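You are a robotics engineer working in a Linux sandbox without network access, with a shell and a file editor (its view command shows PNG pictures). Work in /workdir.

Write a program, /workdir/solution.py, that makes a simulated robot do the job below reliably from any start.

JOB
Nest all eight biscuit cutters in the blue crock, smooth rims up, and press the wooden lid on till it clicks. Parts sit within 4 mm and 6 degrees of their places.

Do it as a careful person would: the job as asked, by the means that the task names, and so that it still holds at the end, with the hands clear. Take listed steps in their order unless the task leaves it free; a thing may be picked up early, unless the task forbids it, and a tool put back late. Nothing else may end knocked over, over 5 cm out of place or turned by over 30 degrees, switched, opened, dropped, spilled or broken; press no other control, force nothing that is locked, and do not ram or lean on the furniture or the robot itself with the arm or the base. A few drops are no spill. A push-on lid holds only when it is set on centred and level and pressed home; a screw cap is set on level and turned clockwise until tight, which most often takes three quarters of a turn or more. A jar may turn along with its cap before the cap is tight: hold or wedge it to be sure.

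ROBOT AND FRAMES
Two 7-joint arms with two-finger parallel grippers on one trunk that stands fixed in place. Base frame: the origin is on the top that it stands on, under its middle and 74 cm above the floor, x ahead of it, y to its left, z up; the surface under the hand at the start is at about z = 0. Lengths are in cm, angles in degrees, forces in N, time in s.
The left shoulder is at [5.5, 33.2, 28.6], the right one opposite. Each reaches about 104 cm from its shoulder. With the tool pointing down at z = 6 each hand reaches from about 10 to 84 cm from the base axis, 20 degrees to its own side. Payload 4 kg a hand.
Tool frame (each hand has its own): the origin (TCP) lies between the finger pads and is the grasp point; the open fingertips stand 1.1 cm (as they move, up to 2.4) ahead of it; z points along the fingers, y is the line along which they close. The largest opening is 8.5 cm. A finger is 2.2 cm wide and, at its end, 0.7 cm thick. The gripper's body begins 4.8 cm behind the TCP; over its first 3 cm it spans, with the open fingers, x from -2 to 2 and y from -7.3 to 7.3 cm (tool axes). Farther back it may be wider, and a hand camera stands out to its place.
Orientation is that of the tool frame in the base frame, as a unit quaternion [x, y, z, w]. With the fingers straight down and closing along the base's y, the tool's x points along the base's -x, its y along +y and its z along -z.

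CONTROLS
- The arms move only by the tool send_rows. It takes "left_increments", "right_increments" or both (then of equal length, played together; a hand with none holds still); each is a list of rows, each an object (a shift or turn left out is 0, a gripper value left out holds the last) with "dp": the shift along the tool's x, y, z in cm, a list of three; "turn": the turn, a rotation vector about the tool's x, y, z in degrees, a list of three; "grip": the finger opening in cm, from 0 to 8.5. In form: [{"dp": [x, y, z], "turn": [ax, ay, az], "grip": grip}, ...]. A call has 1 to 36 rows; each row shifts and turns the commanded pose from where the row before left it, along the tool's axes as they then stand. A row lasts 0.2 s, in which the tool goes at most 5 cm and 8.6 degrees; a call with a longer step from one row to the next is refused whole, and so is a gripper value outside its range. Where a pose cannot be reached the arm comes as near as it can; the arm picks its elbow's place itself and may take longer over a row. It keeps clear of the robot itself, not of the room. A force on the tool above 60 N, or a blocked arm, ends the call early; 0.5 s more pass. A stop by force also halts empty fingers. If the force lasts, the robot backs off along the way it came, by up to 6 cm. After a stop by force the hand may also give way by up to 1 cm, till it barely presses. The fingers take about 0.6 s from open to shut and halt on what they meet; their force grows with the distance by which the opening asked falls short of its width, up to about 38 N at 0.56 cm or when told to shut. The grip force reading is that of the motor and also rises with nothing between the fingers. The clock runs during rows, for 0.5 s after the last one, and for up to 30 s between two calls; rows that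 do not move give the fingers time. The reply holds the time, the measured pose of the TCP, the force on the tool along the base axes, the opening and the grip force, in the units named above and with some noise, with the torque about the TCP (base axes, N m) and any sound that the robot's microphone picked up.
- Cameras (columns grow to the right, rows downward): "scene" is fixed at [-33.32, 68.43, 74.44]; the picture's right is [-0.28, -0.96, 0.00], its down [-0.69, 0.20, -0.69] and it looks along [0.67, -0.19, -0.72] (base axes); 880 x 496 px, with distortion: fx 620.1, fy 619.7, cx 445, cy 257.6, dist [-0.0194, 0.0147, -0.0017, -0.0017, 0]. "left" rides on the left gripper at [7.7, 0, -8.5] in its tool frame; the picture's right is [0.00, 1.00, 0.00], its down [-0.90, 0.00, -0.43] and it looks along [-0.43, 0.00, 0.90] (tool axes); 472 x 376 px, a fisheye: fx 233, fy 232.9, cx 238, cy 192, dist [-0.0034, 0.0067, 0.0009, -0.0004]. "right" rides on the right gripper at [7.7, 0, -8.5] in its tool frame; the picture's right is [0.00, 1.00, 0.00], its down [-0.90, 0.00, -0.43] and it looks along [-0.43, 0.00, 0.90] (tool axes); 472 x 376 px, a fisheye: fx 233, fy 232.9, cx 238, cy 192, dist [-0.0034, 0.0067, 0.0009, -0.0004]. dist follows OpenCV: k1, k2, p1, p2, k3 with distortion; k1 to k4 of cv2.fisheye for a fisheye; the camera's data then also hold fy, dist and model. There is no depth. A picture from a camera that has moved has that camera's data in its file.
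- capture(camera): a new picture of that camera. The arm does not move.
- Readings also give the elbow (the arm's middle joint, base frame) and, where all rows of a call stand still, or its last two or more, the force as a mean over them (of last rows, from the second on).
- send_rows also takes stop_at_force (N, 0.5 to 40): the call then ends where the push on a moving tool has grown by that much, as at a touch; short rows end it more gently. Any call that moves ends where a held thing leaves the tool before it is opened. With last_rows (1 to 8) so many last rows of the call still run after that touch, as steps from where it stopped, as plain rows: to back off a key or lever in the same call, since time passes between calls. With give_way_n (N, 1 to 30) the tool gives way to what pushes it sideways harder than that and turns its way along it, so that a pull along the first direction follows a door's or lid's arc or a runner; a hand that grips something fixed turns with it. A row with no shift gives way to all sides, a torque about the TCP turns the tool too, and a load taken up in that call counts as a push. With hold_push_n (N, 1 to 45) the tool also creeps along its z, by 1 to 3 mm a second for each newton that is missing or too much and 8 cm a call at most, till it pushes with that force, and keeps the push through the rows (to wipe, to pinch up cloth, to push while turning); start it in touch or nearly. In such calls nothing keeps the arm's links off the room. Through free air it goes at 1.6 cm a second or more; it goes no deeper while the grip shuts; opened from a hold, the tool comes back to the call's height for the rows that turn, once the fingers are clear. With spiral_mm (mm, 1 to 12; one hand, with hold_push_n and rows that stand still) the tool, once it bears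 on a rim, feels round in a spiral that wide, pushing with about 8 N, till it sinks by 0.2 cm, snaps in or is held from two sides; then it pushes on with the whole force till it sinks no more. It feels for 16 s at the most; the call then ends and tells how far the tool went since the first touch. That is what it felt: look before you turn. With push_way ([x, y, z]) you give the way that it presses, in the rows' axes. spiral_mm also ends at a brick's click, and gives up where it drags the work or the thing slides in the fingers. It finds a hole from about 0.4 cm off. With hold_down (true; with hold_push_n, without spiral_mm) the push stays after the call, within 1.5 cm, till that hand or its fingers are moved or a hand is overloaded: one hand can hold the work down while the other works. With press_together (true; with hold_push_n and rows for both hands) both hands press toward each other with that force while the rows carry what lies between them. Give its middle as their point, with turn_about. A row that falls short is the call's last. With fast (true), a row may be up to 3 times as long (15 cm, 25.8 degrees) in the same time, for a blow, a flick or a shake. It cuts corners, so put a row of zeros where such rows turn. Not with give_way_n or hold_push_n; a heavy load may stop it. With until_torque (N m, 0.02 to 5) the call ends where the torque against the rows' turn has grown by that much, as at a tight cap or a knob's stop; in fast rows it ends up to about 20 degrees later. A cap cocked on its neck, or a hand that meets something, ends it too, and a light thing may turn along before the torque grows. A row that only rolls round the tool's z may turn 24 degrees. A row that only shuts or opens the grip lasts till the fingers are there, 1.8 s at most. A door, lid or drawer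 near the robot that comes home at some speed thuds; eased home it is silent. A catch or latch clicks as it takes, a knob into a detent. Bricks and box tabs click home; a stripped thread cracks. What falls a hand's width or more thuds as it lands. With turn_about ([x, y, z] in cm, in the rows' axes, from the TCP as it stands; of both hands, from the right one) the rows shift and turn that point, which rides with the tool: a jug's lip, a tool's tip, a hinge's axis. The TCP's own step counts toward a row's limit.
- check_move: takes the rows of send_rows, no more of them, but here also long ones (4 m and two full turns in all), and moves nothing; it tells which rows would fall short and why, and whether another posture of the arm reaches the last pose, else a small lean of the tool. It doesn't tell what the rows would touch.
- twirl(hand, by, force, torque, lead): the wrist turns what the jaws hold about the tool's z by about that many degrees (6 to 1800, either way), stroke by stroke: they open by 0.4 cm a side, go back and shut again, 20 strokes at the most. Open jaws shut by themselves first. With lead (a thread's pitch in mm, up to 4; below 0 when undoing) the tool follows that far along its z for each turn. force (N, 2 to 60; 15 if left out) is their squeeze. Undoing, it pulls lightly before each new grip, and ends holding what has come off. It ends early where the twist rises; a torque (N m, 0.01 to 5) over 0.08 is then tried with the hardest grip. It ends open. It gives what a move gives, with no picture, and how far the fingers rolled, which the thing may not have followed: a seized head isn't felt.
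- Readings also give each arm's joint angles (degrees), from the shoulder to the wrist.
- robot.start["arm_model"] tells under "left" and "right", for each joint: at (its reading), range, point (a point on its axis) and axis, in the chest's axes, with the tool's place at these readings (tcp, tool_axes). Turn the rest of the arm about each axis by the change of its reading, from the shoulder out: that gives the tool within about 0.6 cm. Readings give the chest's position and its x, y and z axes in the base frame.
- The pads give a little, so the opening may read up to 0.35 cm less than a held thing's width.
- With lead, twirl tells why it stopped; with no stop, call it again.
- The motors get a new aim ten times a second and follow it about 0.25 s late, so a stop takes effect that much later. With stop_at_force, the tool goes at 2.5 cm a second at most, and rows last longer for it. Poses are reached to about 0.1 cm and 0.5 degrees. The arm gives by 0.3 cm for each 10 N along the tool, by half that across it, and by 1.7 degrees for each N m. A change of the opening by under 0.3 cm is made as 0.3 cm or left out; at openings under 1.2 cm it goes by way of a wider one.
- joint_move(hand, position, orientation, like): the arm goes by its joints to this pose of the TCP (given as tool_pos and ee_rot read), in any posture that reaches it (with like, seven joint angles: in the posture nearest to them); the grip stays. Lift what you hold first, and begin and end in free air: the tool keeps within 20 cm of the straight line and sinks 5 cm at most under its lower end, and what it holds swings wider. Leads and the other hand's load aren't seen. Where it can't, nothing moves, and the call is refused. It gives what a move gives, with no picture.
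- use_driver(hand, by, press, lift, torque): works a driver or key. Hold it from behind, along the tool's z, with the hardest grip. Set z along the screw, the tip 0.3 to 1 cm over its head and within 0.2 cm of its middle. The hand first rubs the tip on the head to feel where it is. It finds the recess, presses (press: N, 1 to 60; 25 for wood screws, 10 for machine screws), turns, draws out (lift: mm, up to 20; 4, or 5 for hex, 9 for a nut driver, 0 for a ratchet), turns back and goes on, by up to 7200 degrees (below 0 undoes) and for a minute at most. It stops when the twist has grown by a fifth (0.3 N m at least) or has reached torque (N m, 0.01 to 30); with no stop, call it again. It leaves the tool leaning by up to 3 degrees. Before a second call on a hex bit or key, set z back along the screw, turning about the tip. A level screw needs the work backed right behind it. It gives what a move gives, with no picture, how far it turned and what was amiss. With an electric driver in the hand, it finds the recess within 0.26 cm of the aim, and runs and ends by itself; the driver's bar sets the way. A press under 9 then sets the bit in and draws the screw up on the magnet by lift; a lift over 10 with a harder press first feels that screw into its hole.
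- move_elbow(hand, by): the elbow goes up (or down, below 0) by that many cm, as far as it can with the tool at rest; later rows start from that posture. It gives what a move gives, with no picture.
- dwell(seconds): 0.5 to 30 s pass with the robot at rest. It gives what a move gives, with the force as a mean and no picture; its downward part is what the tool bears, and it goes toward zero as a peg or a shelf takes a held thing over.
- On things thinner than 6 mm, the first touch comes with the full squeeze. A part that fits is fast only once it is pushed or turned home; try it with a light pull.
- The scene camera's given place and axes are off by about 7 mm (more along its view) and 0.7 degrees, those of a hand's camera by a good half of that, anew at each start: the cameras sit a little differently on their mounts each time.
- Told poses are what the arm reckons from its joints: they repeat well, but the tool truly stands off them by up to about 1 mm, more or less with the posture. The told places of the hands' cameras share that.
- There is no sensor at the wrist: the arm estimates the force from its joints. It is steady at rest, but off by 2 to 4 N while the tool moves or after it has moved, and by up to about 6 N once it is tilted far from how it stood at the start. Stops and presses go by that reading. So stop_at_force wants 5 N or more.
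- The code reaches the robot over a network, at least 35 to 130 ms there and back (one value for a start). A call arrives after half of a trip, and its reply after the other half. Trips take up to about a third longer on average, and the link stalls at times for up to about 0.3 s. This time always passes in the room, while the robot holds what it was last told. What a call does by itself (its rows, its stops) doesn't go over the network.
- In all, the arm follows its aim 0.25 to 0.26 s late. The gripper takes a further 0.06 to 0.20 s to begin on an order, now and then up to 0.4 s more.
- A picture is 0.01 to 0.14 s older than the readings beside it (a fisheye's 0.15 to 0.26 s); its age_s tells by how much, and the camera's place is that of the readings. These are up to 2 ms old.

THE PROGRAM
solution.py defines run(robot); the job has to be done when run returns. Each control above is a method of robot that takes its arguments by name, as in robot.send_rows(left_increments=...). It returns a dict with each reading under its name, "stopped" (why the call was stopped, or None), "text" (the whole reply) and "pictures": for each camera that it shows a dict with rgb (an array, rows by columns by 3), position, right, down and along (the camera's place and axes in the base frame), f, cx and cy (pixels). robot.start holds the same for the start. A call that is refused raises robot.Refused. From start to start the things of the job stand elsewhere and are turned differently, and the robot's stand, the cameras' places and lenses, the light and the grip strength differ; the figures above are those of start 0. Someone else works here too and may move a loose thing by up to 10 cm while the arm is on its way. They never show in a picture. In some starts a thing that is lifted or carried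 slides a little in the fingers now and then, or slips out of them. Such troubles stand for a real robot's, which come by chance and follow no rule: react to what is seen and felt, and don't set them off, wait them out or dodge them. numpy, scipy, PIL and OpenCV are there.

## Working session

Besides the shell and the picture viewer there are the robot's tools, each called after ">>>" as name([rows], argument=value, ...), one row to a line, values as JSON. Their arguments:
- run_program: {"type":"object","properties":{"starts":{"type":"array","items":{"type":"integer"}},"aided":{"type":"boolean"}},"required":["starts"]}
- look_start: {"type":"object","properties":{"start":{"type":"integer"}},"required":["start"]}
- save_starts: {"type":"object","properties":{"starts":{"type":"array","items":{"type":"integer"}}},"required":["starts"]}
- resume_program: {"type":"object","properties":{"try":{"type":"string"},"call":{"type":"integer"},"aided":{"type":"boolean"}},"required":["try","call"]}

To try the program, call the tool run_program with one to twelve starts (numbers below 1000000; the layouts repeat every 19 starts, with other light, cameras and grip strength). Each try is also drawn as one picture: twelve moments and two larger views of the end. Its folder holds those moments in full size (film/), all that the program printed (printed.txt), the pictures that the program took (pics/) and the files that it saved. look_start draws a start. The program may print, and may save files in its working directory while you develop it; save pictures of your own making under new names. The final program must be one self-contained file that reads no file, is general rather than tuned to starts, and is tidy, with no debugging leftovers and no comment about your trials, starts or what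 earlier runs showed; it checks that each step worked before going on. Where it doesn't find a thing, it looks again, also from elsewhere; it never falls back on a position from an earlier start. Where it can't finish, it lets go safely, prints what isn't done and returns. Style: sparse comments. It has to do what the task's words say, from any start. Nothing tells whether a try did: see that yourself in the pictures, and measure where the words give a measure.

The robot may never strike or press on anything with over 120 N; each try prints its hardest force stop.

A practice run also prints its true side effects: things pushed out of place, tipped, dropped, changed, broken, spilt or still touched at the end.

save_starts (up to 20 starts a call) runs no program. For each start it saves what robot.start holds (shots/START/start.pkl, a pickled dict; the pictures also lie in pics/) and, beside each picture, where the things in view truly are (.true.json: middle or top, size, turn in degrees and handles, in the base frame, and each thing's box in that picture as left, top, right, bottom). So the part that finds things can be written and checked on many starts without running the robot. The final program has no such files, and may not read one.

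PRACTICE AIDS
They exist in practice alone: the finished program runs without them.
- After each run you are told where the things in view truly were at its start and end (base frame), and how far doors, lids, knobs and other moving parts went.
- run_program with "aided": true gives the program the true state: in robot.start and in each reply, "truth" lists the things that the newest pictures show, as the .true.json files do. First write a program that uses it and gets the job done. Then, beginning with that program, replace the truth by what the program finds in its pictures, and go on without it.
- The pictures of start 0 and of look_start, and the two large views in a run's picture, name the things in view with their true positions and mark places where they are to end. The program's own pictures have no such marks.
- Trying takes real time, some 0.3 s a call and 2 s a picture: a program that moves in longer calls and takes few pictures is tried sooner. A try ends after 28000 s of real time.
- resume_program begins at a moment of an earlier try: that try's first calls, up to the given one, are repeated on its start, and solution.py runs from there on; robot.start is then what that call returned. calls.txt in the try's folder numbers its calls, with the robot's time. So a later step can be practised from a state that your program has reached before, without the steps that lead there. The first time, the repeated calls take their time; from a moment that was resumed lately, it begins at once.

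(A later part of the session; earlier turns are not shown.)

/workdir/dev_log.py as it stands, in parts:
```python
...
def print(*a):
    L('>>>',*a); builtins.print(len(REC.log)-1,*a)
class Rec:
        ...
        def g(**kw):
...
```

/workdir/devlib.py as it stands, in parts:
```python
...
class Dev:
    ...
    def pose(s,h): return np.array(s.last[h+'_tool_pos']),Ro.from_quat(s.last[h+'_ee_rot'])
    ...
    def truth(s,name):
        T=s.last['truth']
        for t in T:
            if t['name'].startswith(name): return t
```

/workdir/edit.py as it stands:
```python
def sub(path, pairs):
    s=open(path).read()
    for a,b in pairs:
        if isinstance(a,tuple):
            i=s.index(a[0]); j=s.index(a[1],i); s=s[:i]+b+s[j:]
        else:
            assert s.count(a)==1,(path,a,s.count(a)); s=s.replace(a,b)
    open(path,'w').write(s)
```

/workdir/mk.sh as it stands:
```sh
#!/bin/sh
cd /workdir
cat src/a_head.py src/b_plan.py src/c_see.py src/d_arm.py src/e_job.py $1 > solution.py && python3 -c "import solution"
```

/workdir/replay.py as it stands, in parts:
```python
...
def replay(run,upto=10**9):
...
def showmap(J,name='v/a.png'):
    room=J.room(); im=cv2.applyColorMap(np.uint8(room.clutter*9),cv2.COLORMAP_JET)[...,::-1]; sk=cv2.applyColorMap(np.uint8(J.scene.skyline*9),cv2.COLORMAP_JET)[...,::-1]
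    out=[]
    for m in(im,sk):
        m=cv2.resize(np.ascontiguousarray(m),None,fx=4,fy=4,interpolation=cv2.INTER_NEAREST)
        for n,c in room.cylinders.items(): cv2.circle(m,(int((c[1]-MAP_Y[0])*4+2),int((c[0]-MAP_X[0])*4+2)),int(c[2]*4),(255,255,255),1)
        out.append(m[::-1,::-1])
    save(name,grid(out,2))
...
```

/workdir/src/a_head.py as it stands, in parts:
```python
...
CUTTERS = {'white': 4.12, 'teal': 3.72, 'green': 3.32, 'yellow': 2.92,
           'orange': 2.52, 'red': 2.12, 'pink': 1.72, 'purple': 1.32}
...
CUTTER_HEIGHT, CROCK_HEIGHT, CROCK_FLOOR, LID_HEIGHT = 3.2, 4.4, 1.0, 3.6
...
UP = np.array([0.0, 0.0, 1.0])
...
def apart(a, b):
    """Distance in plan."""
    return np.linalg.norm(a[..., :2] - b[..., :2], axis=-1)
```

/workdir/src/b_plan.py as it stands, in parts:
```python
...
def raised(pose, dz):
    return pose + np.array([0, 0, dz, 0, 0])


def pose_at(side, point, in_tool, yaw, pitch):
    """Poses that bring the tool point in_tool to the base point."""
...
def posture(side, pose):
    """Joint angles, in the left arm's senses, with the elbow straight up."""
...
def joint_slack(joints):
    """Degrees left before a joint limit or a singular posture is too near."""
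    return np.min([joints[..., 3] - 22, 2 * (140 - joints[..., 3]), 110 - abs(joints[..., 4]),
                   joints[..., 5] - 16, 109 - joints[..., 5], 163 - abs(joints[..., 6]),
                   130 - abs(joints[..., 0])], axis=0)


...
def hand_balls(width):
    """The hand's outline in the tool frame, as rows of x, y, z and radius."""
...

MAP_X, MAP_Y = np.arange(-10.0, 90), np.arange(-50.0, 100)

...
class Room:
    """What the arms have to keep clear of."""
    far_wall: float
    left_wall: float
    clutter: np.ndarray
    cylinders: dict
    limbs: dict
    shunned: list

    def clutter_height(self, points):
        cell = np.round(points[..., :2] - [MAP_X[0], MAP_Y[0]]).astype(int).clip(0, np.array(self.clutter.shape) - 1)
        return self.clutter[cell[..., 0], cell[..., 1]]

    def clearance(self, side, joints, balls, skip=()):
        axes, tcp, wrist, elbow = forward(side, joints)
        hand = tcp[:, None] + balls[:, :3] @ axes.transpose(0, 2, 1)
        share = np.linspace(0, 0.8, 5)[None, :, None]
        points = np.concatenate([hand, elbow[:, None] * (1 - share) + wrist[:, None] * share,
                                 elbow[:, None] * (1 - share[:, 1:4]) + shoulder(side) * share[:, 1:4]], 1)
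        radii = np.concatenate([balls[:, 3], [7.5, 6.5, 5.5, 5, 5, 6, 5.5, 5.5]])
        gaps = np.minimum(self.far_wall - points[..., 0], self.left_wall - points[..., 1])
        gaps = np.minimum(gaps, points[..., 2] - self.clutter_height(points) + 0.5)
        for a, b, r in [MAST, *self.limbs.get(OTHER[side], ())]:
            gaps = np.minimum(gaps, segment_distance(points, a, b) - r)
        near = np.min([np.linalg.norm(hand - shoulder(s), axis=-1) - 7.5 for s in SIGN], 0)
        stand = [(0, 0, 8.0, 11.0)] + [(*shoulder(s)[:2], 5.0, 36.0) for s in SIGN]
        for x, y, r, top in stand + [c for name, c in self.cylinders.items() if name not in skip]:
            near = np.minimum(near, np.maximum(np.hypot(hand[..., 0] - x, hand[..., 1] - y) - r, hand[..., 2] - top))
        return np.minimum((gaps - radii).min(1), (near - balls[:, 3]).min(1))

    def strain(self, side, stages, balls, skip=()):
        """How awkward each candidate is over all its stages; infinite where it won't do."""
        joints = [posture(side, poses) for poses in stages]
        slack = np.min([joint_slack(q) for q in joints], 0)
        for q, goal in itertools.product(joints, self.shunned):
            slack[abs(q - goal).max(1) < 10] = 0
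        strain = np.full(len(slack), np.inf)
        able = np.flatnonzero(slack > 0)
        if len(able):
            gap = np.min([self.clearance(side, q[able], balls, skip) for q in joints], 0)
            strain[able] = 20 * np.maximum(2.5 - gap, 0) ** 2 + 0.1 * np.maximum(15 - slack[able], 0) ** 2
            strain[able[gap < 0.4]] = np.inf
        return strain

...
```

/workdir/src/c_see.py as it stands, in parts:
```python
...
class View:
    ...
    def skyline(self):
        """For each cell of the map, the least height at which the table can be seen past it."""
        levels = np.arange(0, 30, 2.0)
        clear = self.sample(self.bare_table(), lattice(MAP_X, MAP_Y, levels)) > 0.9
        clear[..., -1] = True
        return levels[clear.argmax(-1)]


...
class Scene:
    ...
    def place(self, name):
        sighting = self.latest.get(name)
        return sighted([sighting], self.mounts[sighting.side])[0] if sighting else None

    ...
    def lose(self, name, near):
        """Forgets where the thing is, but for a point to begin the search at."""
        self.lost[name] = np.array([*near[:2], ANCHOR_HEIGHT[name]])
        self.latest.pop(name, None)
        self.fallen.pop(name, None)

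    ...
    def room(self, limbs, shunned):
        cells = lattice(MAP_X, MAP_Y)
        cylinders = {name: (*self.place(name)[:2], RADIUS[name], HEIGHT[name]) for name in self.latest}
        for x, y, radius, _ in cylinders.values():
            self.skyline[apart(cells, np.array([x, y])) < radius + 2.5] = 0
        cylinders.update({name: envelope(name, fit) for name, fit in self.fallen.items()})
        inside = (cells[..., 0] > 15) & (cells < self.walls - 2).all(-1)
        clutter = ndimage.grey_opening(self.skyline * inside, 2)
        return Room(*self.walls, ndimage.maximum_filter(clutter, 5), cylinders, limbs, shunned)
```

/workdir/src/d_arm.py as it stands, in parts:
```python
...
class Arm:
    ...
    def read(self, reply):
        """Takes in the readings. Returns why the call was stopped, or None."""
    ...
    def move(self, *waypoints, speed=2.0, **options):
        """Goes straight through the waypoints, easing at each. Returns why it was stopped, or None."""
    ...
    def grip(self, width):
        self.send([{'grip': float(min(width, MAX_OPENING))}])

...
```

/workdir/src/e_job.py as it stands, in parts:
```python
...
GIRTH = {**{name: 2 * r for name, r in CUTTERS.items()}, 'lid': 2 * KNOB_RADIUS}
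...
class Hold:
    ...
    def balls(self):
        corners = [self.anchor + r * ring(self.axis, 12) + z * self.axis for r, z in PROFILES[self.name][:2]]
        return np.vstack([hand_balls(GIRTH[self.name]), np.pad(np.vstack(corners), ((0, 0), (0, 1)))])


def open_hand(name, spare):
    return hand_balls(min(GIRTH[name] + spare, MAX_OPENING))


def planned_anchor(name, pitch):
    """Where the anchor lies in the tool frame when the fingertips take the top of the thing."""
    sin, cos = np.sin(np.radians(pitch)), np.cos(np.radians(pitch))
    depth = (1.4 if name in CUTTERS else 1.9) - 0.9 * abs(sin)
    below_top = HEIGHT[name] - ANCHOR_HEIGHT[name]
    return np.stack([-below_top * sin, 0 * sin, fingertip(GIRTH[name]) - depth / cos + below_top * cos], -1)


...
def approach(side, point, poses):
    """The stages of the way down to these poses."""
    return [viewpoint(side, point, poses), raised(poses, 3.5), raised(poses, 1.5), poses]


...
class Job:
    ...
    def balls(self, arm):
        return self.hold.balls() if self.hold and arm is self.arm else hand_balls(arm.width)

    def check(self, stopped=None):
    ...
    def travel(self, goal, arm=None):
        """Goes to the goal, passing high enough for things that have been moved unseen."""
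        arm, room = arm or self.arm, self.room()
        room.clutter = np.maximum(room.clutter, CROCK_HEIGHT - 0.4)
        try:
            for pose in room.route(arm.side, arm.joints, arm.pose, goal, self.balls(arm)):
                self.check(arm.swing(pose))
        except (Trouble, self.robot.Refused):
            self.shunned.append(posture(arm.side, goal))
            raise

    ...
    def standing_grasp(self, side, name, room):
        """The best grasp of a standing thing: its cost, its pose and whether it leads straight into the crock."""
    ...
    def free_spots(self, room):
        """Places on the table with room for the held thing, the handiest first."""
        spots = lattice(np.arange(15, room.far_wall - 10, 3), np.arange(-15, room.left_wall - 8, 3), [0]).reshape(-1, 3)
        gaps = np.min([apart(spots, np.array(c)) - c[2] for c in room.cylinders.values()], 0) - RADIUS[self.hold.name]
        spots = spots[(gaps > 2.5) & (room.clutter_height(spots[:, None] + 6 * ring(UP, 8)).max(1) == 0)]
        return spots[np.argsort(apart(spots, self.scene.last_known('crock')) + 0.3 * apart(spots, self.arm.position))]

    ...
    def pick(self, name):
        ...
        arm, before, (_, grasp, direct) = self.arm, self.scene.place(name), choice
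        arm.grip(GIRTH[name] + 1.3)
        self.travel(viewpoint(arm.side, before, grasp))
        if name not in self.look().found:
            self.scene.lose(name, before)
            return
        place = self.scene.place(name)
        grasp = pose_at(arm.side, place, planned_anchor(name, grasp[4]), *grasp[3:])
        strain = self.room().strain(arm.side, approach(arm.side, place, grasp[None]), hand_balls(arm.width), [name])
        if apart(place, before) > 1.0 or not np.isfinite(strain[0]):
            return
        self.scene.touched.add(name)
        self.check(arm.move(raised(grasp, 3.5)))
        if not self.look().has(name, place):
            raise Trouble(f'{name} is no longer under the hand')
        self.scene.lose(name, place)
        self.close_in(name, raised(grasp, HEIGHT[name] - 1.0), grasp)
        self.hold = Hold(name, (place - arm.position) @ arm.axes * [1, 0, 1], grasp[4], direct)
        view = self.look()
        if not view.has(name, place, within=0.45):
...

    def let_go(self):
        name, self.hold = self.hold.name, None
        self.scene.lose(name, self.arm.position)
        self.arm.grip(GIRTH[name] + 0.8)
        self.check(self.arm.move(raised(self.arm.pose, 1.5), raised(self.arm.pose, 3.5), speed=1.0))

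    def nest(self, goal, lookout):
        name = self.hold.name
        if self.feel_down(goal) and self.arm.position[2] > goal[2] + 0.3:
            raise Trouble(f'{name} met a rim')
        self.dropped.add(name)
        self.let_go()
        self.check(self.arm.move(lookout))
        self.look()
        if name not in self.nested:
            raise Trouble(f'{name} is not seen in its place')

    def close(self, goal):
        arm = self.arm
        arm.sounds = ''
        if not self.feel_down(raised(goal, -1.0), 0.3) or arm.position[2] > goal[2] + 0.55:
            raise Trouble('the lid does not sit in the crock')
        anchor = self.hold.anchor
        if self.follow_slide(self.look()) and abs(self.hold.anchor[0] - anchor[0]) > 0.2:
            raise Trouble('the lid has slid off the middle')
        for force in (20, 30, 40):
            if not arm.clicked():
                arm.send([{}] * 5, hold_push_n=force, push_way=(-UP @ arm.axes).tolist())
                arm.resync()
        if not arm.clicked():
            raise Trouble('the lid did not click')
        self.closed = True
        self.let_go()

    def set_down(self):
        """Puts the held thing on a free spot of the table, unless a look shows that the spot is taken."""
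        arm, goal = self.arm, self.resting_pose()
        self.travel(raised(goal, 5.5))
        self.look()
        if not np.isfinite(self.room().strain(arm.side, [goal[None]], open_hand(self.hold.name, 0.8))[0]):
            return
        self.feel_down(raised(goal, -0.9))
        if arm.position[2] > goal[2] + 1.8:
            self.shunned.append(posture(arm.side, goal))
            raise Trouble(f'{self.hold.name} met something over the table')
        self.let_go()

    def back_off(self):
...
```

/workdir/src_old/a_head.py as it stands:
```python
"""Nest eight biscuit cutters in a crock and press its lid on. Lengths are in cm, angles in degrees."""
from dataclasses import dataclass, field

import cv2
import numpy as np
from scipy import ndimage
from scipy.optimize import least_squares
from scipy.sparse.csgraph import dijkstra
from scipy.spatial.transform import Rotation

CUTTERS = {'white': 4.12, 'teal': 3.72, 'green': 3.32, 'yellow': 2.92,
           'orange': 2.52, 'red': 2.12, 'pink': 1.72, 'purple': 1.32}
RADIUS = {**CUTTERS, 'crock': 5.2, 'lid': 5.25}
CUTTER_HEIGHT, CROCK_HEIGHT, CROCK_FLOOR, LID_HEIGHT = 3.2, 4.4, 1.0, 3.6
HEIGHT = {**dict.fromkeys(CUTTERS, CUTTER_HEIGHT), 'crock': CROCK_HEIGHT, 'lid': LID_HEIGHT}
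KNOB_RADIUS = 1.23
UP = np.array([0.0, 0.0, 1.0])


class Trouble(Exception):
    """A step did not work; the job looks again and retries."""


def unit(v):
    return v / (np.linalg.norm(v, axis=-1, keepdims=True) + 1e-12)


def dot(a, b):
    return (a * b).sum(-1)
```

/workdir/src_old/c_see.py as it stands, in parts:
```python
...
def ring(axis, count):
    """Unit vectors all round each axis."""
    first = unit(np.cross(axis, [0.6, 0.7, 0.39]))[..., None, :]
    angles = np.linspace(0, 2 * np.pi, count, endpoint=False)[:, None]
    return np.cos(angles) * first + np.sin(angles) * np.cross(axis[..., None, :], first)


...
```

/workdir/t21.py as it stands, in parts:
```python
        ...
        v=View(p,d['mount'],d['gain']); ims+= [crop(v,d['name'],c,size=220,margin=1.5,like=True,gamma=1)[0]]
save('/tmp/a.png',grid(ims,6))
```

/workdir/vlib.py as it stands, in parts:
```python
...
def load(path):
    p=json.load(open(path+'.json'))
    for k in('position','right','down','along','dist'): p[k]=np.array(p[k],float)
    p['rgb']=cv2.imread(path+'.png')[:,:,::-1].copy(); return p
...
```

View /workdir/runs/015_start49/film.png

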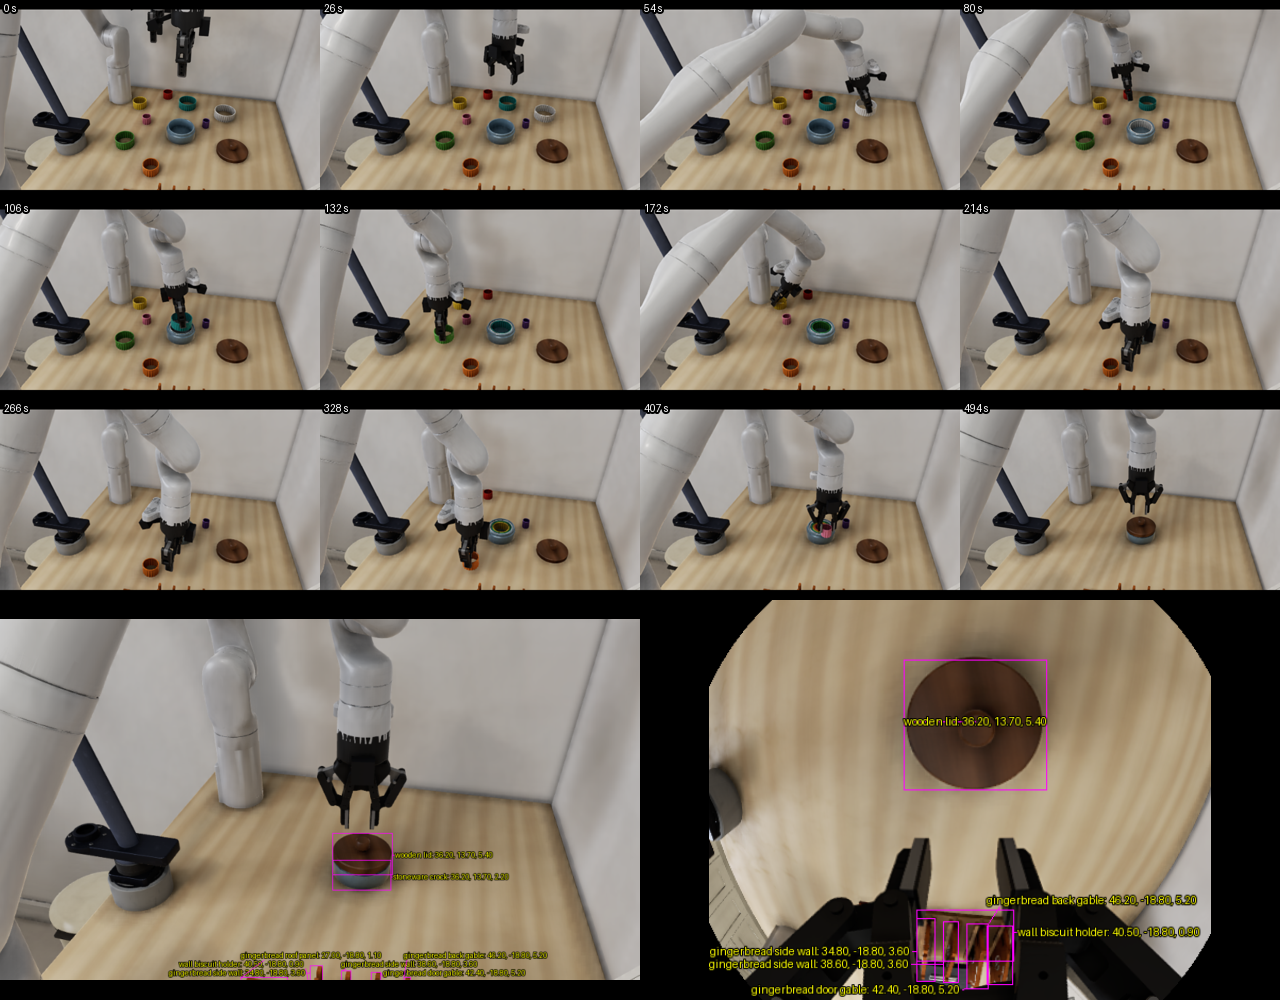

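```bash
cd /workdir; awk '$2>205 && $2<230 || /see 1(4[5-9]|5[0-9]|6[0-4]) /' runs/015_start49/dev.txt | cut -c1-220 | head -40; python3 - <<'E'
import pickle
log=pickle.load(open('runs/015_start29/log.pkl','rb'))
for i in (263,266,267,268): print(i,{k:(v if k[-5:]!='ments' else (len(v),v[0],sum(r.get('dp',[0,0,0])[2] for r in v))) for k,v in log[i][1].items()},'\n',log[i][2]['text'][:900],'\n')
E
```

```text
137  206.2 r pick/grip                    [36.82 -5.99  8.62] ph 0 [ 39  32  -3 111   2  38 129] w 6.4 F [-0.9, 1.6, -0.1]    
138  207.0 r pick/travel/swing/joint_move [36.82 -5.99  8.62] ph 0 [ 39  32  -3 111   2  38 129] w 6.4 F [-1.0, 1.7, -0.1]    
141  209.4 r pick/grip                    [36.82 -5.99  8.62] ph 0 [ 39  32  -3 111   2  38 129] w 6.4 F [-0.9, 1.6, -0.1]    
142  210.1 r pick/travel/swing/joint_move [36.82 -5.99  8.62] ph 0 [ 39  32  -3 111   2  38 129] w 6.4 F [-1.0, 1.6, 0.0]    
145  212.5 r pick/grip                    [36.82 -5.99  8.62] ph 0 [ 39  32  -3 111   2  38 129] w 6.4 F [-1.0, 1.6, -0.1]    
146  213.3 r pick/travel/swing/joint_move [36.82 -5.99  8.62] ph 0 [ 39  32  -3 111   2  38 129] w 6.4 F [-1.0, 1.6, 0.0]    
      see 148 [-0.05 -0.1   0.95 -0.04 -0.06 -0.03] [73.9 45.4] orange[ 0.03 -0.11]
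149  215.8 r pick/grip                    [36.82 -5.99  8.62] ph 0 [ 39  32  -3 111   2  38 129] w 6.4 F [-1.1, 1.5, -0.1]    
150  216.6 r pick/travel/swing/joint_move [36.82 -5.99  8.62] ph 0 [ 39  32  -3 111   2  38 129] w 6.4 F [-1.0, 1.5, 0.0]    
      see 152 [-0.05 -0.1   0.95 -0.04 -0.06 -0.03] [73.9 45.4] orange[ 0.03 -0.1 ]
153  218.9 r pick/grip                    [36.82 -5.99  8.62] ph 0 [ 39  32  -3 111   2  38 129] w 6.4 F [-1.0, 1.7, 0.0]    
154  219.7 r pick/travel/swing/joint_move [36.82 -5.99  8.62] ph 0 [ 39  32  -3 111   2  38 129] w 6.4 F [-1.0, 1.6, 0.0]    
      see 156 [-0.05 -0.1   0.95 -0.04 -0.06 -0.03] [73.9 45.4] orange[ 0.04 -0.1 ]
157  222.2 r pick/grip                    [36.82 -5.99  8.62] ph 0 [ 39  32  -3 111   2  38 129] w 6.4 F [-1.0, 1.6, 0.0]    
158  223.0 r pick/travel/swing/joint_move [36.82 -5.99  8.62] ph 0 [ 39  32  -3 111   2  38 129] w 6.4 F [-1.0, 1.5, 0.1]    
      see 160 [-0.05 -0.1   0.95 -0.04 -0.06 -0.03] [73.9 45.4] orange[ 0.04 -0.1 ]
161  225.5 r pick/grip                    [36.82 -5.99  8.62] ph 0 [ 39  32  -3 111   2  38 129] w 6.4 F [-0.9, 1.6, -0.1]    
162  226.3 r pick/travel/swing/joint_move [36.82 -5.99  8.62] ph 0 [ 39  32  -3 111   2  38 129] w 6.4 F [-1.0, 1.6, -0.1]    
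      see 164 [-0.05 -0.1   0.95 -0.04 -0.06 -0.03] [73.9 45.4] orange[ 0.04 -0.1 ]
165  228.7 r pick/grip                    [36.82 -5.99  8.62] ph 0 [ 39  32  -3 111   2  38 129] w 6.4 F [-0.9, 1.5, -0.1]    
166  229.5 r pick/travel/swing/joint_move [36.82 -5.99  8.62] ph 0 [ 39  32  -3 111   2  38 129] w 6.4 F [-1.0, 1.5, 0.1]    
      see 208 [-0.05 -0.1   0.95 -0.04 -0.06 -0.03] [73.9 45.4] orange[ 0.03 -0.1 ]
      see 212 [-0.05 -0.1   0.95 -0.04 -0.06 -0.03] [73.9 45.4] orange[ 0.04 -0.1 ]
      see 216 [-0.05 -0.1   0.95 -0.04 -0.06 -0.03] [73.9 45.4] orange[ 0.04 -0.1 ]
      see 220 [-0.05 -0.1   0.95 -0.04 -0.06 -0.03] [73.9 45.4] orange[ 0.04 -0.1 ]
      see 224 [-0.05 -0.1   0.95 -0.04 -0.06 -0.03] [73.9 45.4] orange[ 0.04 -0.1 ]
      see 228 [-0.05 -0.1   0.95 -0.04 -0.06 -0.03] [73.9 45.4] orange[ 0.03 -0.1 ]
263 {'right_increments': (10, {'dp': [0.0, 0.0, 0.08750000000000036], 'turn': [0.0, 0.0, 0.0]}, 2.1000000000000005), 'stop_at_force': 6} 
 clock: 379.5
left_tool_pos: [40.03, 32.96, 66.02]
left_ee_rot: [0.959, 0.0, 0.283, -0.001]
left_wrist_force: [1.7, 0.3, -0.7]
left_moment: [0.13, 0.24, -0.19]
left_width: 3.02
left_grip_force: 0.1
left_joint angles: [0.2, -7.6, 0.2, 53.9, 0.2, 100.7, 0.0]
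left_elbow: [0.51, 33.61, 70.29]
right_tool_pos: [20.66, 35.64, 7.81]
right_ee_rot: [0.66, 0.751, 0.001, 0.001]
right_wrist_force: [-0.4, 1.1, 1.3]
right_moment: [-0.07, 0.3, -0.2]
right_width: 2.48
right_grip_force: 32.8
right_joint angles: [77.8, 68.6, -0.1, 30.9, 0.2, 80.5, 19.5]
right_elbow: [14.78, 5.21, 44.0]
right joints allow a turn about the tool's z of: [200.0, -70.0]
chest position: [0.01, -0.01, 28.6]
chest axes: [[1.0, 0.0, 0.0], [0.0, 1.0, 0.0], [0.0, 0.0, 1.0]]
stopped in row 8 (right hand): the force on the tool changed by as much as was asked; the commanded pose now lies on the row's line, as far along as the tool got 

266 {'right_increments': (5, {}, 0), 'hold_push_n': 20, 'push_way': [0.00018207228269623028, -0.0028231207789492425, 0.9999959984113691]} 
 clock: 382.4
left_tool_pos: [40.02, 32.95, 66.03]
left_ee_rot: [0.959, 0.001, 0.284, -0.002]
left_wrist_force: [1.7, 0.2, -0.6]
left_mean force: [1.66, 0.23, -0.62]
left_moment: [0.13, 0.23, -0.19]
left_width: 3.02
left_grip_force: 0.2
left_joint angles: [0.2, -7.6, 0.2, 53.9, 0.2, 100.7, 0.0]
left_elbow: [0.51, 33.61, 70.29]
right_tool_pos: [20.63, 35.65, 7.63]
right_ee_rot: [0.66, 0.751, 0.002, -0.001]
right_wrist_force: [-2.2, -6.8, 18.4]
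right_mean force: [-1.6, -4.3, 13.87]
right_moment: [-0.36, 0.49, -0.21]
right_width: 2.48
right_grip_force: 32.9
right_joint angles: [77.8, 68.4, -0.2, 31.6, 0.2, 79.7, 19.5]
right_elbow: [14.83, 5.1, 44.01]
right joints allow a turn about the tool's z of: [200.0, -70.0]
chest position: [0.01, -0.02, 28.6]
chest axes: [[1.0, 0.0, 0.0001], [0.0, 1.0, 0.0002], [-0.0001, -0.0002, 1.0]]
heard: snap 

267 {'right_increments': (1, {'grip': 3.26}, 0)} 
 clock: 384.3
left_tool_pos: [40.03, 32.96, 66.02]
left_ee_rot: [0.959, 0.0, 0.283, -0.001]
left_wrist_force: [1.7, 0.2, -0.6]
left_mean force: [1.68, 0.24, -0.62]
left_moment: [0.13, 0.24, -0.19]
left_width: 3.02
left_grip_force: 0.1
left_joint angles: [0.2, -7.6, 0.2, 53.9, 0.2, 100.7, 0.0]
left_elbow: [0.51, 33.61, 70.29]
right_tool_pos: [20.63, 35.6, 7.61]
right_ee_rot: [0.66, 0.751, 0.002, -0.001]
right_wrist_force: [1.5, 2.4, -0.1]
right_mean force: [1.2, 2.31, 0.07]
right_moment: [-0.26, 0.55, -0.16]
right_width: 3.31
right_grip_force: 0.1
right_joint angles: [77.8, 68.3, -0.2, 31.8, 0.2, 79.6, 19.5]
right_elbow: [14.81, 5.09, 44.08]
right joints allow a turn about the tool's z of: [200.0, -70.0]
chest position: [0.01, -0.01, 28.6]
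chest axes: [[1.0, 0.0, 0.0], [0.0, 1.0, 0.0], [0.0, 0.0, 1.0]] 

268 {'right_increments': (8, {'dp': [0.0010359081478102375, 0.00042116593938011583, -0.24999749901461177], 'turn': [0.09652334021103355, 3.419930668968922e-17, 0.0003999612595088264]}, -3.499969598067704)} 
 clock: 386.5
left_tool_pos: [40.03, 32.96, 66.02]
left_ee_rot: [0.959, 0.0, 0.283, -0.001]
left_wrist_force: [1.6, 0.2, -0.6]
left_moment: [0.14, 0.23, -0.19]
left_width: 3.02
left_grip_force: 0.0
left_joint angles: [0.2, -7.6, 0.2, 53.9, 0.2, 100.7, 0.0]
left_elbow: [0.51, 33.61, 70.29]
right_tool_pos: [20.76, 35.6, 9.81]
right_ee_rot: [0.66, 0.751, 0.001, -0.001]
right_wrist_force: [-1.8, 3.5, -2.3]
right_moment: [-0.61, -0.08, -0.31]
right_width: 3.31
right_grip_force: 0.1
right_joint angles: [77.7, 67.6, -0.3, 29.4, 0.3, 82.9, 19.6]
right_elbow: [14.82, 4.9, 44.61]
right joints allow a turn about the tool's z of: [200.0, -70.0]
chest position: [0.01, -0.01, 28.6]
chest axes: [[1.0, 0.0, 0.0], [0.0, 1.0, 0.0], [0.0, 0.0, 1.0]] 
```

```bash
cd /workdir; cat replay.py | head -40; sed -n '/^12[0-9] \|^13[0-6] /p' runs/015_start49/dev.txt | cut -c1-200;  sed -n '/^2[5-7][0-9] /p' runs/015_start49/dev.txt | cut -c1-200 | tail -12
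```

```text
from tl import *
class Fake:
    Refused=KeyError
    def __init__(s,start): s.start=start
def replay(run,upto=10**9):
    log=pickle.load(open(f'runs/{run}/log.pkl','rb')); J=Job(Fake(log[0][2])); views=[]
    for i,(n,k,r) in enumerate(log[:upto+1]):
        if i==0: continue
        if 'right_tool_pos' in r:
            for a in J.arms.values(): a.read(r); a.resync()
        J.nested=r['nested']; J.hold=r['hold'] and Hold(**r['hold'])
        if J.hold: J.scene.latest.pop(J.hold.name,None)
        for m in J.nested: J.scene.latest.pop(m,None)
        if n.startswith('capture'):
            side=k['camera']; J.arm=J.arms[side]
            v,f=J.scene.study(side,r['pictures'][side],[m for m in RADIUS if m not in J.nested and not (J.hold and m==J.hold.name)])
            views.append(v)
            if side not in J.scene.calibrated and len(views)>=3: J.scene.calibrate(side)

    return J
def showmap(J,name='v/a.png'):
    room=J.room(); im=cv2.applyColorMap(np.uint8(room.clutter*9),cv2.COLORMAP_JET)[...,::-1]; sk=cv2.applyColorMap(np.uint8(J.scene.skyline*9),cv2.COLORMAP_JET)[...,::-1]
    out=[]
    for m in(im,sk):
        m=cv2.resize(np.ascontiguousarray(m),None,fx=4,fy=4,interpolation=cv2.INTER_NEAREST)
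        for n,c in room.cylinders.items(): cv2.circle(m,(int((c[1]-MAP_Y[0])*4+2),int((c[0]-MAP_X[0])*4+2)),int(c[2]*4),(255,255,255),1)
        out.append(m[::-1,::-1])
    save(name,grid(out,2))
if __name__=='__main__':
    J=replay(sys.argv[1],int(sys.argv[2])); showmap(J); print(J.scene.walls)
121  186.1 r line_up/move                 [36.49 13.33  8.87] ph 30 [ 41  54  -2  69 -27  72 128] w 5.8 F [1.1, 0.4, 0.1] | yellow [-0.08  0.04 -0.01] t0   
122  187.3 r line_up/move                 [36.59 13.34  8.53] ph 30 [ 41  55  -2  69 -27  72 128] w 5.8 F [0.0, 2.2, -0.6] | yellow [-0.06  0.04 -0.04] t0   
123  189.2 r nest/feel_down/move          [36.57 13.29  6.87] ph 30 [ 41  56  -2  70 -27  70 128] w 5.8 F [0.5, 0.8, -0.2] | yellow [-0.08  0.09 -0.01] t0   
124  190.2 r nest/let_go/grip             [36.57 13.29  6.87] ph 30 [ 41  56  -2  70 -27  70 128] w 6.72 F [0.3, 0.5, -0.1]    
125  192.3 r nest/let_go/move             [36.54 13.35 10.36] ph 30 [ 40  53  -3  69 -26  73 126] w 6.72 F [0.6, 0.8, -1.5]    
126  194.3 r nest/move                    [44.28 10.16 10.38] ph 30 [ 35  59   0  57 -25  83 129] w 6.72 F [-0.1, 0.0, -0.2]    
129  197.1 r pick/grip                    [44.29 10.16 10.34] ph 30 [ 35  59   0  57 -25  83 129] w 6.4 F [-0.3, 0.0, -0.6]    
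130  200.3 r pick/travel/swing/joint_move [36.8  -6.01  8.64] ph 0 [ 39  31  -3 111   2  38 129] w 6.4 F [-1.0, 1.5, -0.2]    
133  203.0 r pick/grip                    [36.82 -5.99  8.62] ph 0 [ 39  32  -3 111   2  38 129] w 6.4 F [-1.0, 1.5, -0.1]    
134  203.8 r pick/travel/swing/joint_move [36.82 -5.99  8.62] ph 0 [ 39  32  -3 111   2  38 129] w 6.4 F [-1.0, 1.5, -0.2]    
257  304.2 r pick/grip                    [36.82 -5.99  8.62] ph 0 [ 39  32  -3 111   2  38 129] w 6.4 F [-0.9, 1.6, 0.0]    
258  305.0 r pick/travel/swing/joint_move [36.82 -5.99  8.62] ph 0 [ 39  32  -3 111   2  38 129] w 6.4 F [-0.9, 1.6, 0.0]    
261  307.3 r pick/grip                    [36.82 -5.99  8.62] ph 0 [ 39  32  -3 111   2  38 129] w 6.4 F [-0.8, 1.6, 0.0]    
262  308.1 r pick/travel/swing/joint_move [36.82 -5.99  8.62] ph 0 [ 39  32  -3 111   2  38 129] w 6.4 F [-0.9, 1.6, 0.0]    
265  310.4 r pick/grip                    [36.82 -5.99  8.62] ph 0 [ 39  32  -3 111   2  38 129] w 6.4 F [-0.8, 1.6, 0.0]    
266  311.2 r pick/travel/swing/joint_move [36.82 -5.99  8.62] ph 0 [ 39  32  -3 111   2  38 129] w 6.4 F [-0.8, 1.6, 0.1]    
269  313.7 r pick/grip                    [36.82 -5.99  8.62] ph 0 [ 39  32  -3 111   2  38 129] w 6.4 F [-0.9, 1.7, 0.0]    
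270  314.9 r pick/travel/swing/joint_move [36.86 -5.08  8.65] ph 0 [ 42  32   1 110  -1  38 139] w 6.4 F [-0.1, 0.2, 1.8]    
273  318.2 r pick/move                    [29.8  -5.13  7.35] ph 0 [ 49  29   0 120   0  31 131] w 6.4 F [0.8, -0.3, 0.4]    
276  321.1 r pick/close_in/feel_down/move [29.84 -5.11  6.09] ph 0 [ 50  31   2 120  -2  29 133] w 6.4 F [1.2, 1.2, 1.9]    
277  323.1 r pick/close_in/feel_down/move [29.83 -5.1   3.85] ph 0 [ 50  34   1 121  -2  25 133] w 6.4 F [0.4, 2.0, 1.4]    
278  324.7 r pick/close_in/grip           [29.83 -5.11  3.86] ph 0 [ 50  34   1 121  -2  25 133] w 5.04 F [0.3, 2.0, 1.6]    
```

```bash
cd /workdir; python3 - <<'E'
from edit import sub
sub('replay.py',[("v,f=J.scene.study","v=J.scene.study")])
E
cat > t31.py <<'E'
from replay import *
J=replay('015_start49',136); showmap(J,'/tmp/a.png')
for alone in(True,False):
    room=J.room(alone); c,g,d=J.standing_grasp('right','orange',room); print(c,g)
    pl=J.scene.place('orange'); g2=pose_at('right',pl,planned_anchor('orange',g[4]),*g[3:]); print(g2)
    for p in approach('right',pl,g2[None]): q=posture('right',p); print(q,room.clearance('right',q,hand_balls(6.4),['orange']),room.clearance('right',q,open_hand('orange',1.3),['orange']),joint_slack(q))
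E
python3 t31.py
```

```text
4.13362284317778 [ 29.84  -5.11   3.89 352.5    0.  ]
[ 29.84  -5.11   3.89 352.5    0.  ]
[[ -41.24   31.3     0.    111.33   -0.     37.37 -131.26]] [-7.36] [7.33] [21.37]
[[ -49.48   29.25    0.    119.86    0.     30.89 -123.02]] [6.11] [6.09] [14.89]
[[ -49.48   32.      0.    120.74    0.     27.25 -123.02]] [4.11] [4.09] [11.25]
[[ -49.48   34.15    0.    121.28    0.     24.58 -123.02]] [2.61] [2.59] [8.58]
4.13362284317778 [ 29.84  -5.11   3.89 352.5    0.  ]
[ 29.84  -5.11   3.89 352.5    0.  ]
[[ -41.24   31.3     0.    111.33   -0.     37.37 -131.26]] [-7.36] [7.33] [21.37]
[[ -49.48   29.25    0.    119.86    0.     30.89 -123.02]] [6.11] [6.09] [14.89]
[[ -49.48   32.      0.    120.74    0.     27.25 -123.02]] [4.11] [4.09] [11.25]
[[ -49.48   34.15    0.    121.28    0.     24.58 -123.02]] [2.61] [2.59] [8.58]
```

View /tmp/a.png

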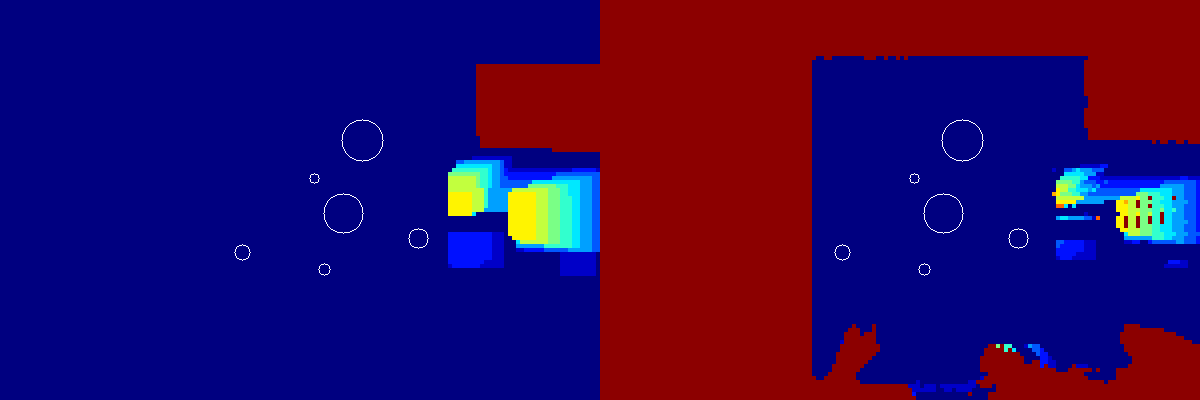

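```bash
cd /workdir; python3 - <<'E'
from edit import sub
sub('src/b_plan.py',[
("MAP_X, MAP_Y = np.arange(-10.0, 90), np.arange(-50.0, 100)","MAP_X, MAP_Y, MAP_Z = np.arange(-10.0, 90), np.arange(-50.0, 100), np.arange(0, 42, 2.0)"),
(("    clutter: np.ndarray","    def clearance("),'''    clutter: np.ndarray  # the distance to it from each cell of the map
    cylinders: dict
    limbs: dict
    shunned: list
    floor: float = -0.5

    def clutter_distance(self, points):
        cells = (points - [MAP_X[0], MAP_Y[0], 0]) / [1, 1, MAP_Z[1]]
        return ndimage.map_coordinates(self.clutter, np.moveaxis(cells, -1, 0), order=1, mode='nearest')

'''),
('''        gaps = np.minimum(self.far_wall - points[..., 0], self.left_wall - points[..., 1])
        gaps = np.minimum(gaps, points[..., 2] - self.clutter_height(points) + 0.5)
''','''        gaps = np.min([self.far_wall - points[..., 0], self.left_wall - points[..., 1], points[..., 2] - self.floor,
                       self.clutter_distance(points)], 0)
'''),
('''    def strain(self''','''    def admits(self, side, stages, balls, skip=()):
        return self.clearance(side, posture(side, np.array(stages)), balls, skip).min() > 0

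    def strain(self'''),
])
sub('src/c_see.py',[
('''        clutter = ndimage.grey_opening(self.skyline * inside, 2)
        return Room(*self.walls, ndimage.maximum_filter(clutter, 5), cylinders, limbs, shunned)''',
'''        tops = ndimage.maximum_filter(ndimage.grey_opening(self.skyline * inside, 2), 3)[..., None]
        empty = (MAP_Z > tops) | (tops == 0)
        empty[0, 0, 0] = False
        return Room(*self.walls, ndimage.distance_transform_edt(empty, [1, 1, MAP_Z[1]]), cylinders, limbs, shunned)'''),
("        levels = np.arange(0, 30, 2.0)\n","        levels = MAP_Z[MAP_Z < 30]\n"),
])
sub('src/e_job.py',[
("        room.clutter = np.maximum(room.clutter, CROCK_HEIGHT - 0.4)\n","        room.floor = CROCK_HEIGHT - 0.9\n"),
("(room.clutter_height(spots[:, None] + 6 * ring(UP, 8)).max(1) == 0)","(room.clutter_distance(spots) > 7)"),
('''        strain = self.room().strain(arm.side, approach(arm.side, place, grasp[None]), hand_balls(arm.width), [name])
        if apart(place, before) > 1.0 or not np.isfinite(strain[0]):
            return
''','''        if apart(place, before) > 1.0:
            return
        if not self.room().admits(arm.side, approach(arm.side, place, grasp), hand_balls(arm.width), [name]):
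            self.shunned.append(posture(arm.side, grasp))
            return
'''),
('''        if not np.isfinite(self.room().strain(arm.side, [goal[None]], open_hand(self.hold.name, 0.8))[0]):
''','''        if not self.room().admits(arm.side, [goal], open_hand(self.hold.name, 0.8)):
'''),
('''        self.closed = True
        self.let_go()
''','''        self.closed = True
        self.let_go(rise=5.5, pressed=True)
'''),
('''    def let_go(self):
        name, self.hold = self.hold.name, None
        self.scene.lose(name, self.arm.position)
        self.arm.grip(GIRTH[name] + 0.8)
        self.check(self.arm.move(raised(self.arm.pose, 1.5), raised(self.arm.pose, 3.5), speed=1.0))
''','''    def let_go(self, rise=3.5):
        """Opens the fingers a little and draws them straight up. Returns why that was stopped, or None."""
        name, self.hold = self.hold.name, None
        self.scene.lose(name, self.arm.position)
        self.arm.grip(GIRTH[name] + 0.8)
        return self.arm.move(raised(self.arm.pose, 1.5), raised(self.arm.pose, rise), speed=1.0)
'''),
("self.let_go(rise=5.5, pressed=True)","self.let_go(rise=5.5)"),
('''        self.let_go()
        self.check(self.arm.move(lookout))''','''        self.check(self.let_go() or self.arm.move(lookout))'''),
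('''met something over the table')
        self.let_go()
''','''met something over the table')
        self.check(self.let_go())
'''),
])
sub('replay.py',[("np.uint8(room.clutter*9)","np.uint8((room.clutter==0).sum(2)*15)")])
E
python3 t31.py; python3 - <<'E'
from replay import *
J=replay('015_start49',136); t=time.time(); J.room(); print(time.time()-t); r=J.room(); t=time.time(); J.standing_grasp('right','orange',r); print(time.time()-t)
E
```

```text
4.88362284317778 [ 29.84  -5.11   3.89 367.5    0.  ]
[ 29.84  -5.11   3.89 367.5    0.  ]
[[ -43.11   32.39    0.    108.98    0.     38.63 -144.39]] [2.75] [2.75] [18.61]
[[ -49.48   29.25    0.    119.86    0.     30.89 -138.02]] [5.16] [5.18] [14.89]
[[ -49.48   32.      0.    120.74    0.     27.25 -138.02]] [3.83] [3.84] [11.25]
[[ -49.48   34.15    0.    121.28    0.     24.58 -138.02]] [2.61] [2.59] [8.58]
4.88362284317778 [ 29.84  -5.11   3.89 367.5    0.  ]
[ 29.84  -5.11   3.89 367.5    0.  ]
[[ -43.11   32.39    0.    108.98    0.     38.63 -144.39]] [2.75] [2.75] [18.61]
[[ -49.48   29.25    0.    119.86    0.     30.89 -138.02]] [5.16] [5.18] [14.89]
[[ -49.48   32.      0.    120.74    0.     27.25 -138.02]] [3.83] [3.84] [11.25]
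[[ -49.48   34.15    0.    121.28    0.     24.58 -138.02]] [2.61] [2.59] [8.58]
0.02444601058959961
0.13788557052612305
```

```bash
cd /workdir; cat > dev_drop.py <<'E'

_line_up=Job.line_up
PLAN={}
def line_up(J):
    if not PLAN:
        J.rng=np.random.default_rng(int(J.scene.walls.sum()*1000)+SEED)
        for n in J.rng.permutation([*CUTTERS,'lid'])[:3]: PLAN[str(n)]=J.rng.choice(PHASES)
        print('PLAN',PLAN)
    name=J.hold.name; phase=PLAN.get(name); a=J.arm; rng=J.rng
    if phase:
        PLAN[name]=None; c=J.scene.place('crock'); p=a.pose.copy()
        if phase=='mid': p[:2]+=(c[:2]-p[:2])*rng.uniform(0.2,0.8)
        if phase=='crock': p[:2]=c[:2]+rng.normal(size=2)*1.5
        p[4]+=rng.uniform(-1,1)*TILT; p[2]+=1.0
        room=J.room()
        if np.isfinite(room.strain(a.side,[p[None]],J.balls(a))[0]): J.travel(p)
        a.grip(a.width+0.6); a.read(REC.dwell(seconds=1.0)); a.grip(0)
        REC.capture(camera=a.side); t=REC.truth[name]
        print('DROPPED',name,phase,a.pose.round(),'->',t['centre'],t['tilt'],'from crock %.1f'%apart(np.array(t['centre']),c))
        J.check()
    return _line_up(J)
Job.line_up=line_up
E
(cat dev_log.py dev_drop.py; echo "SEED=0; TILT=12; PHASES=['lift','mid','mid','crock']") > /tmp/x.py; ./mk.sh /tmp/x.py
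```

```text
(no output)
```

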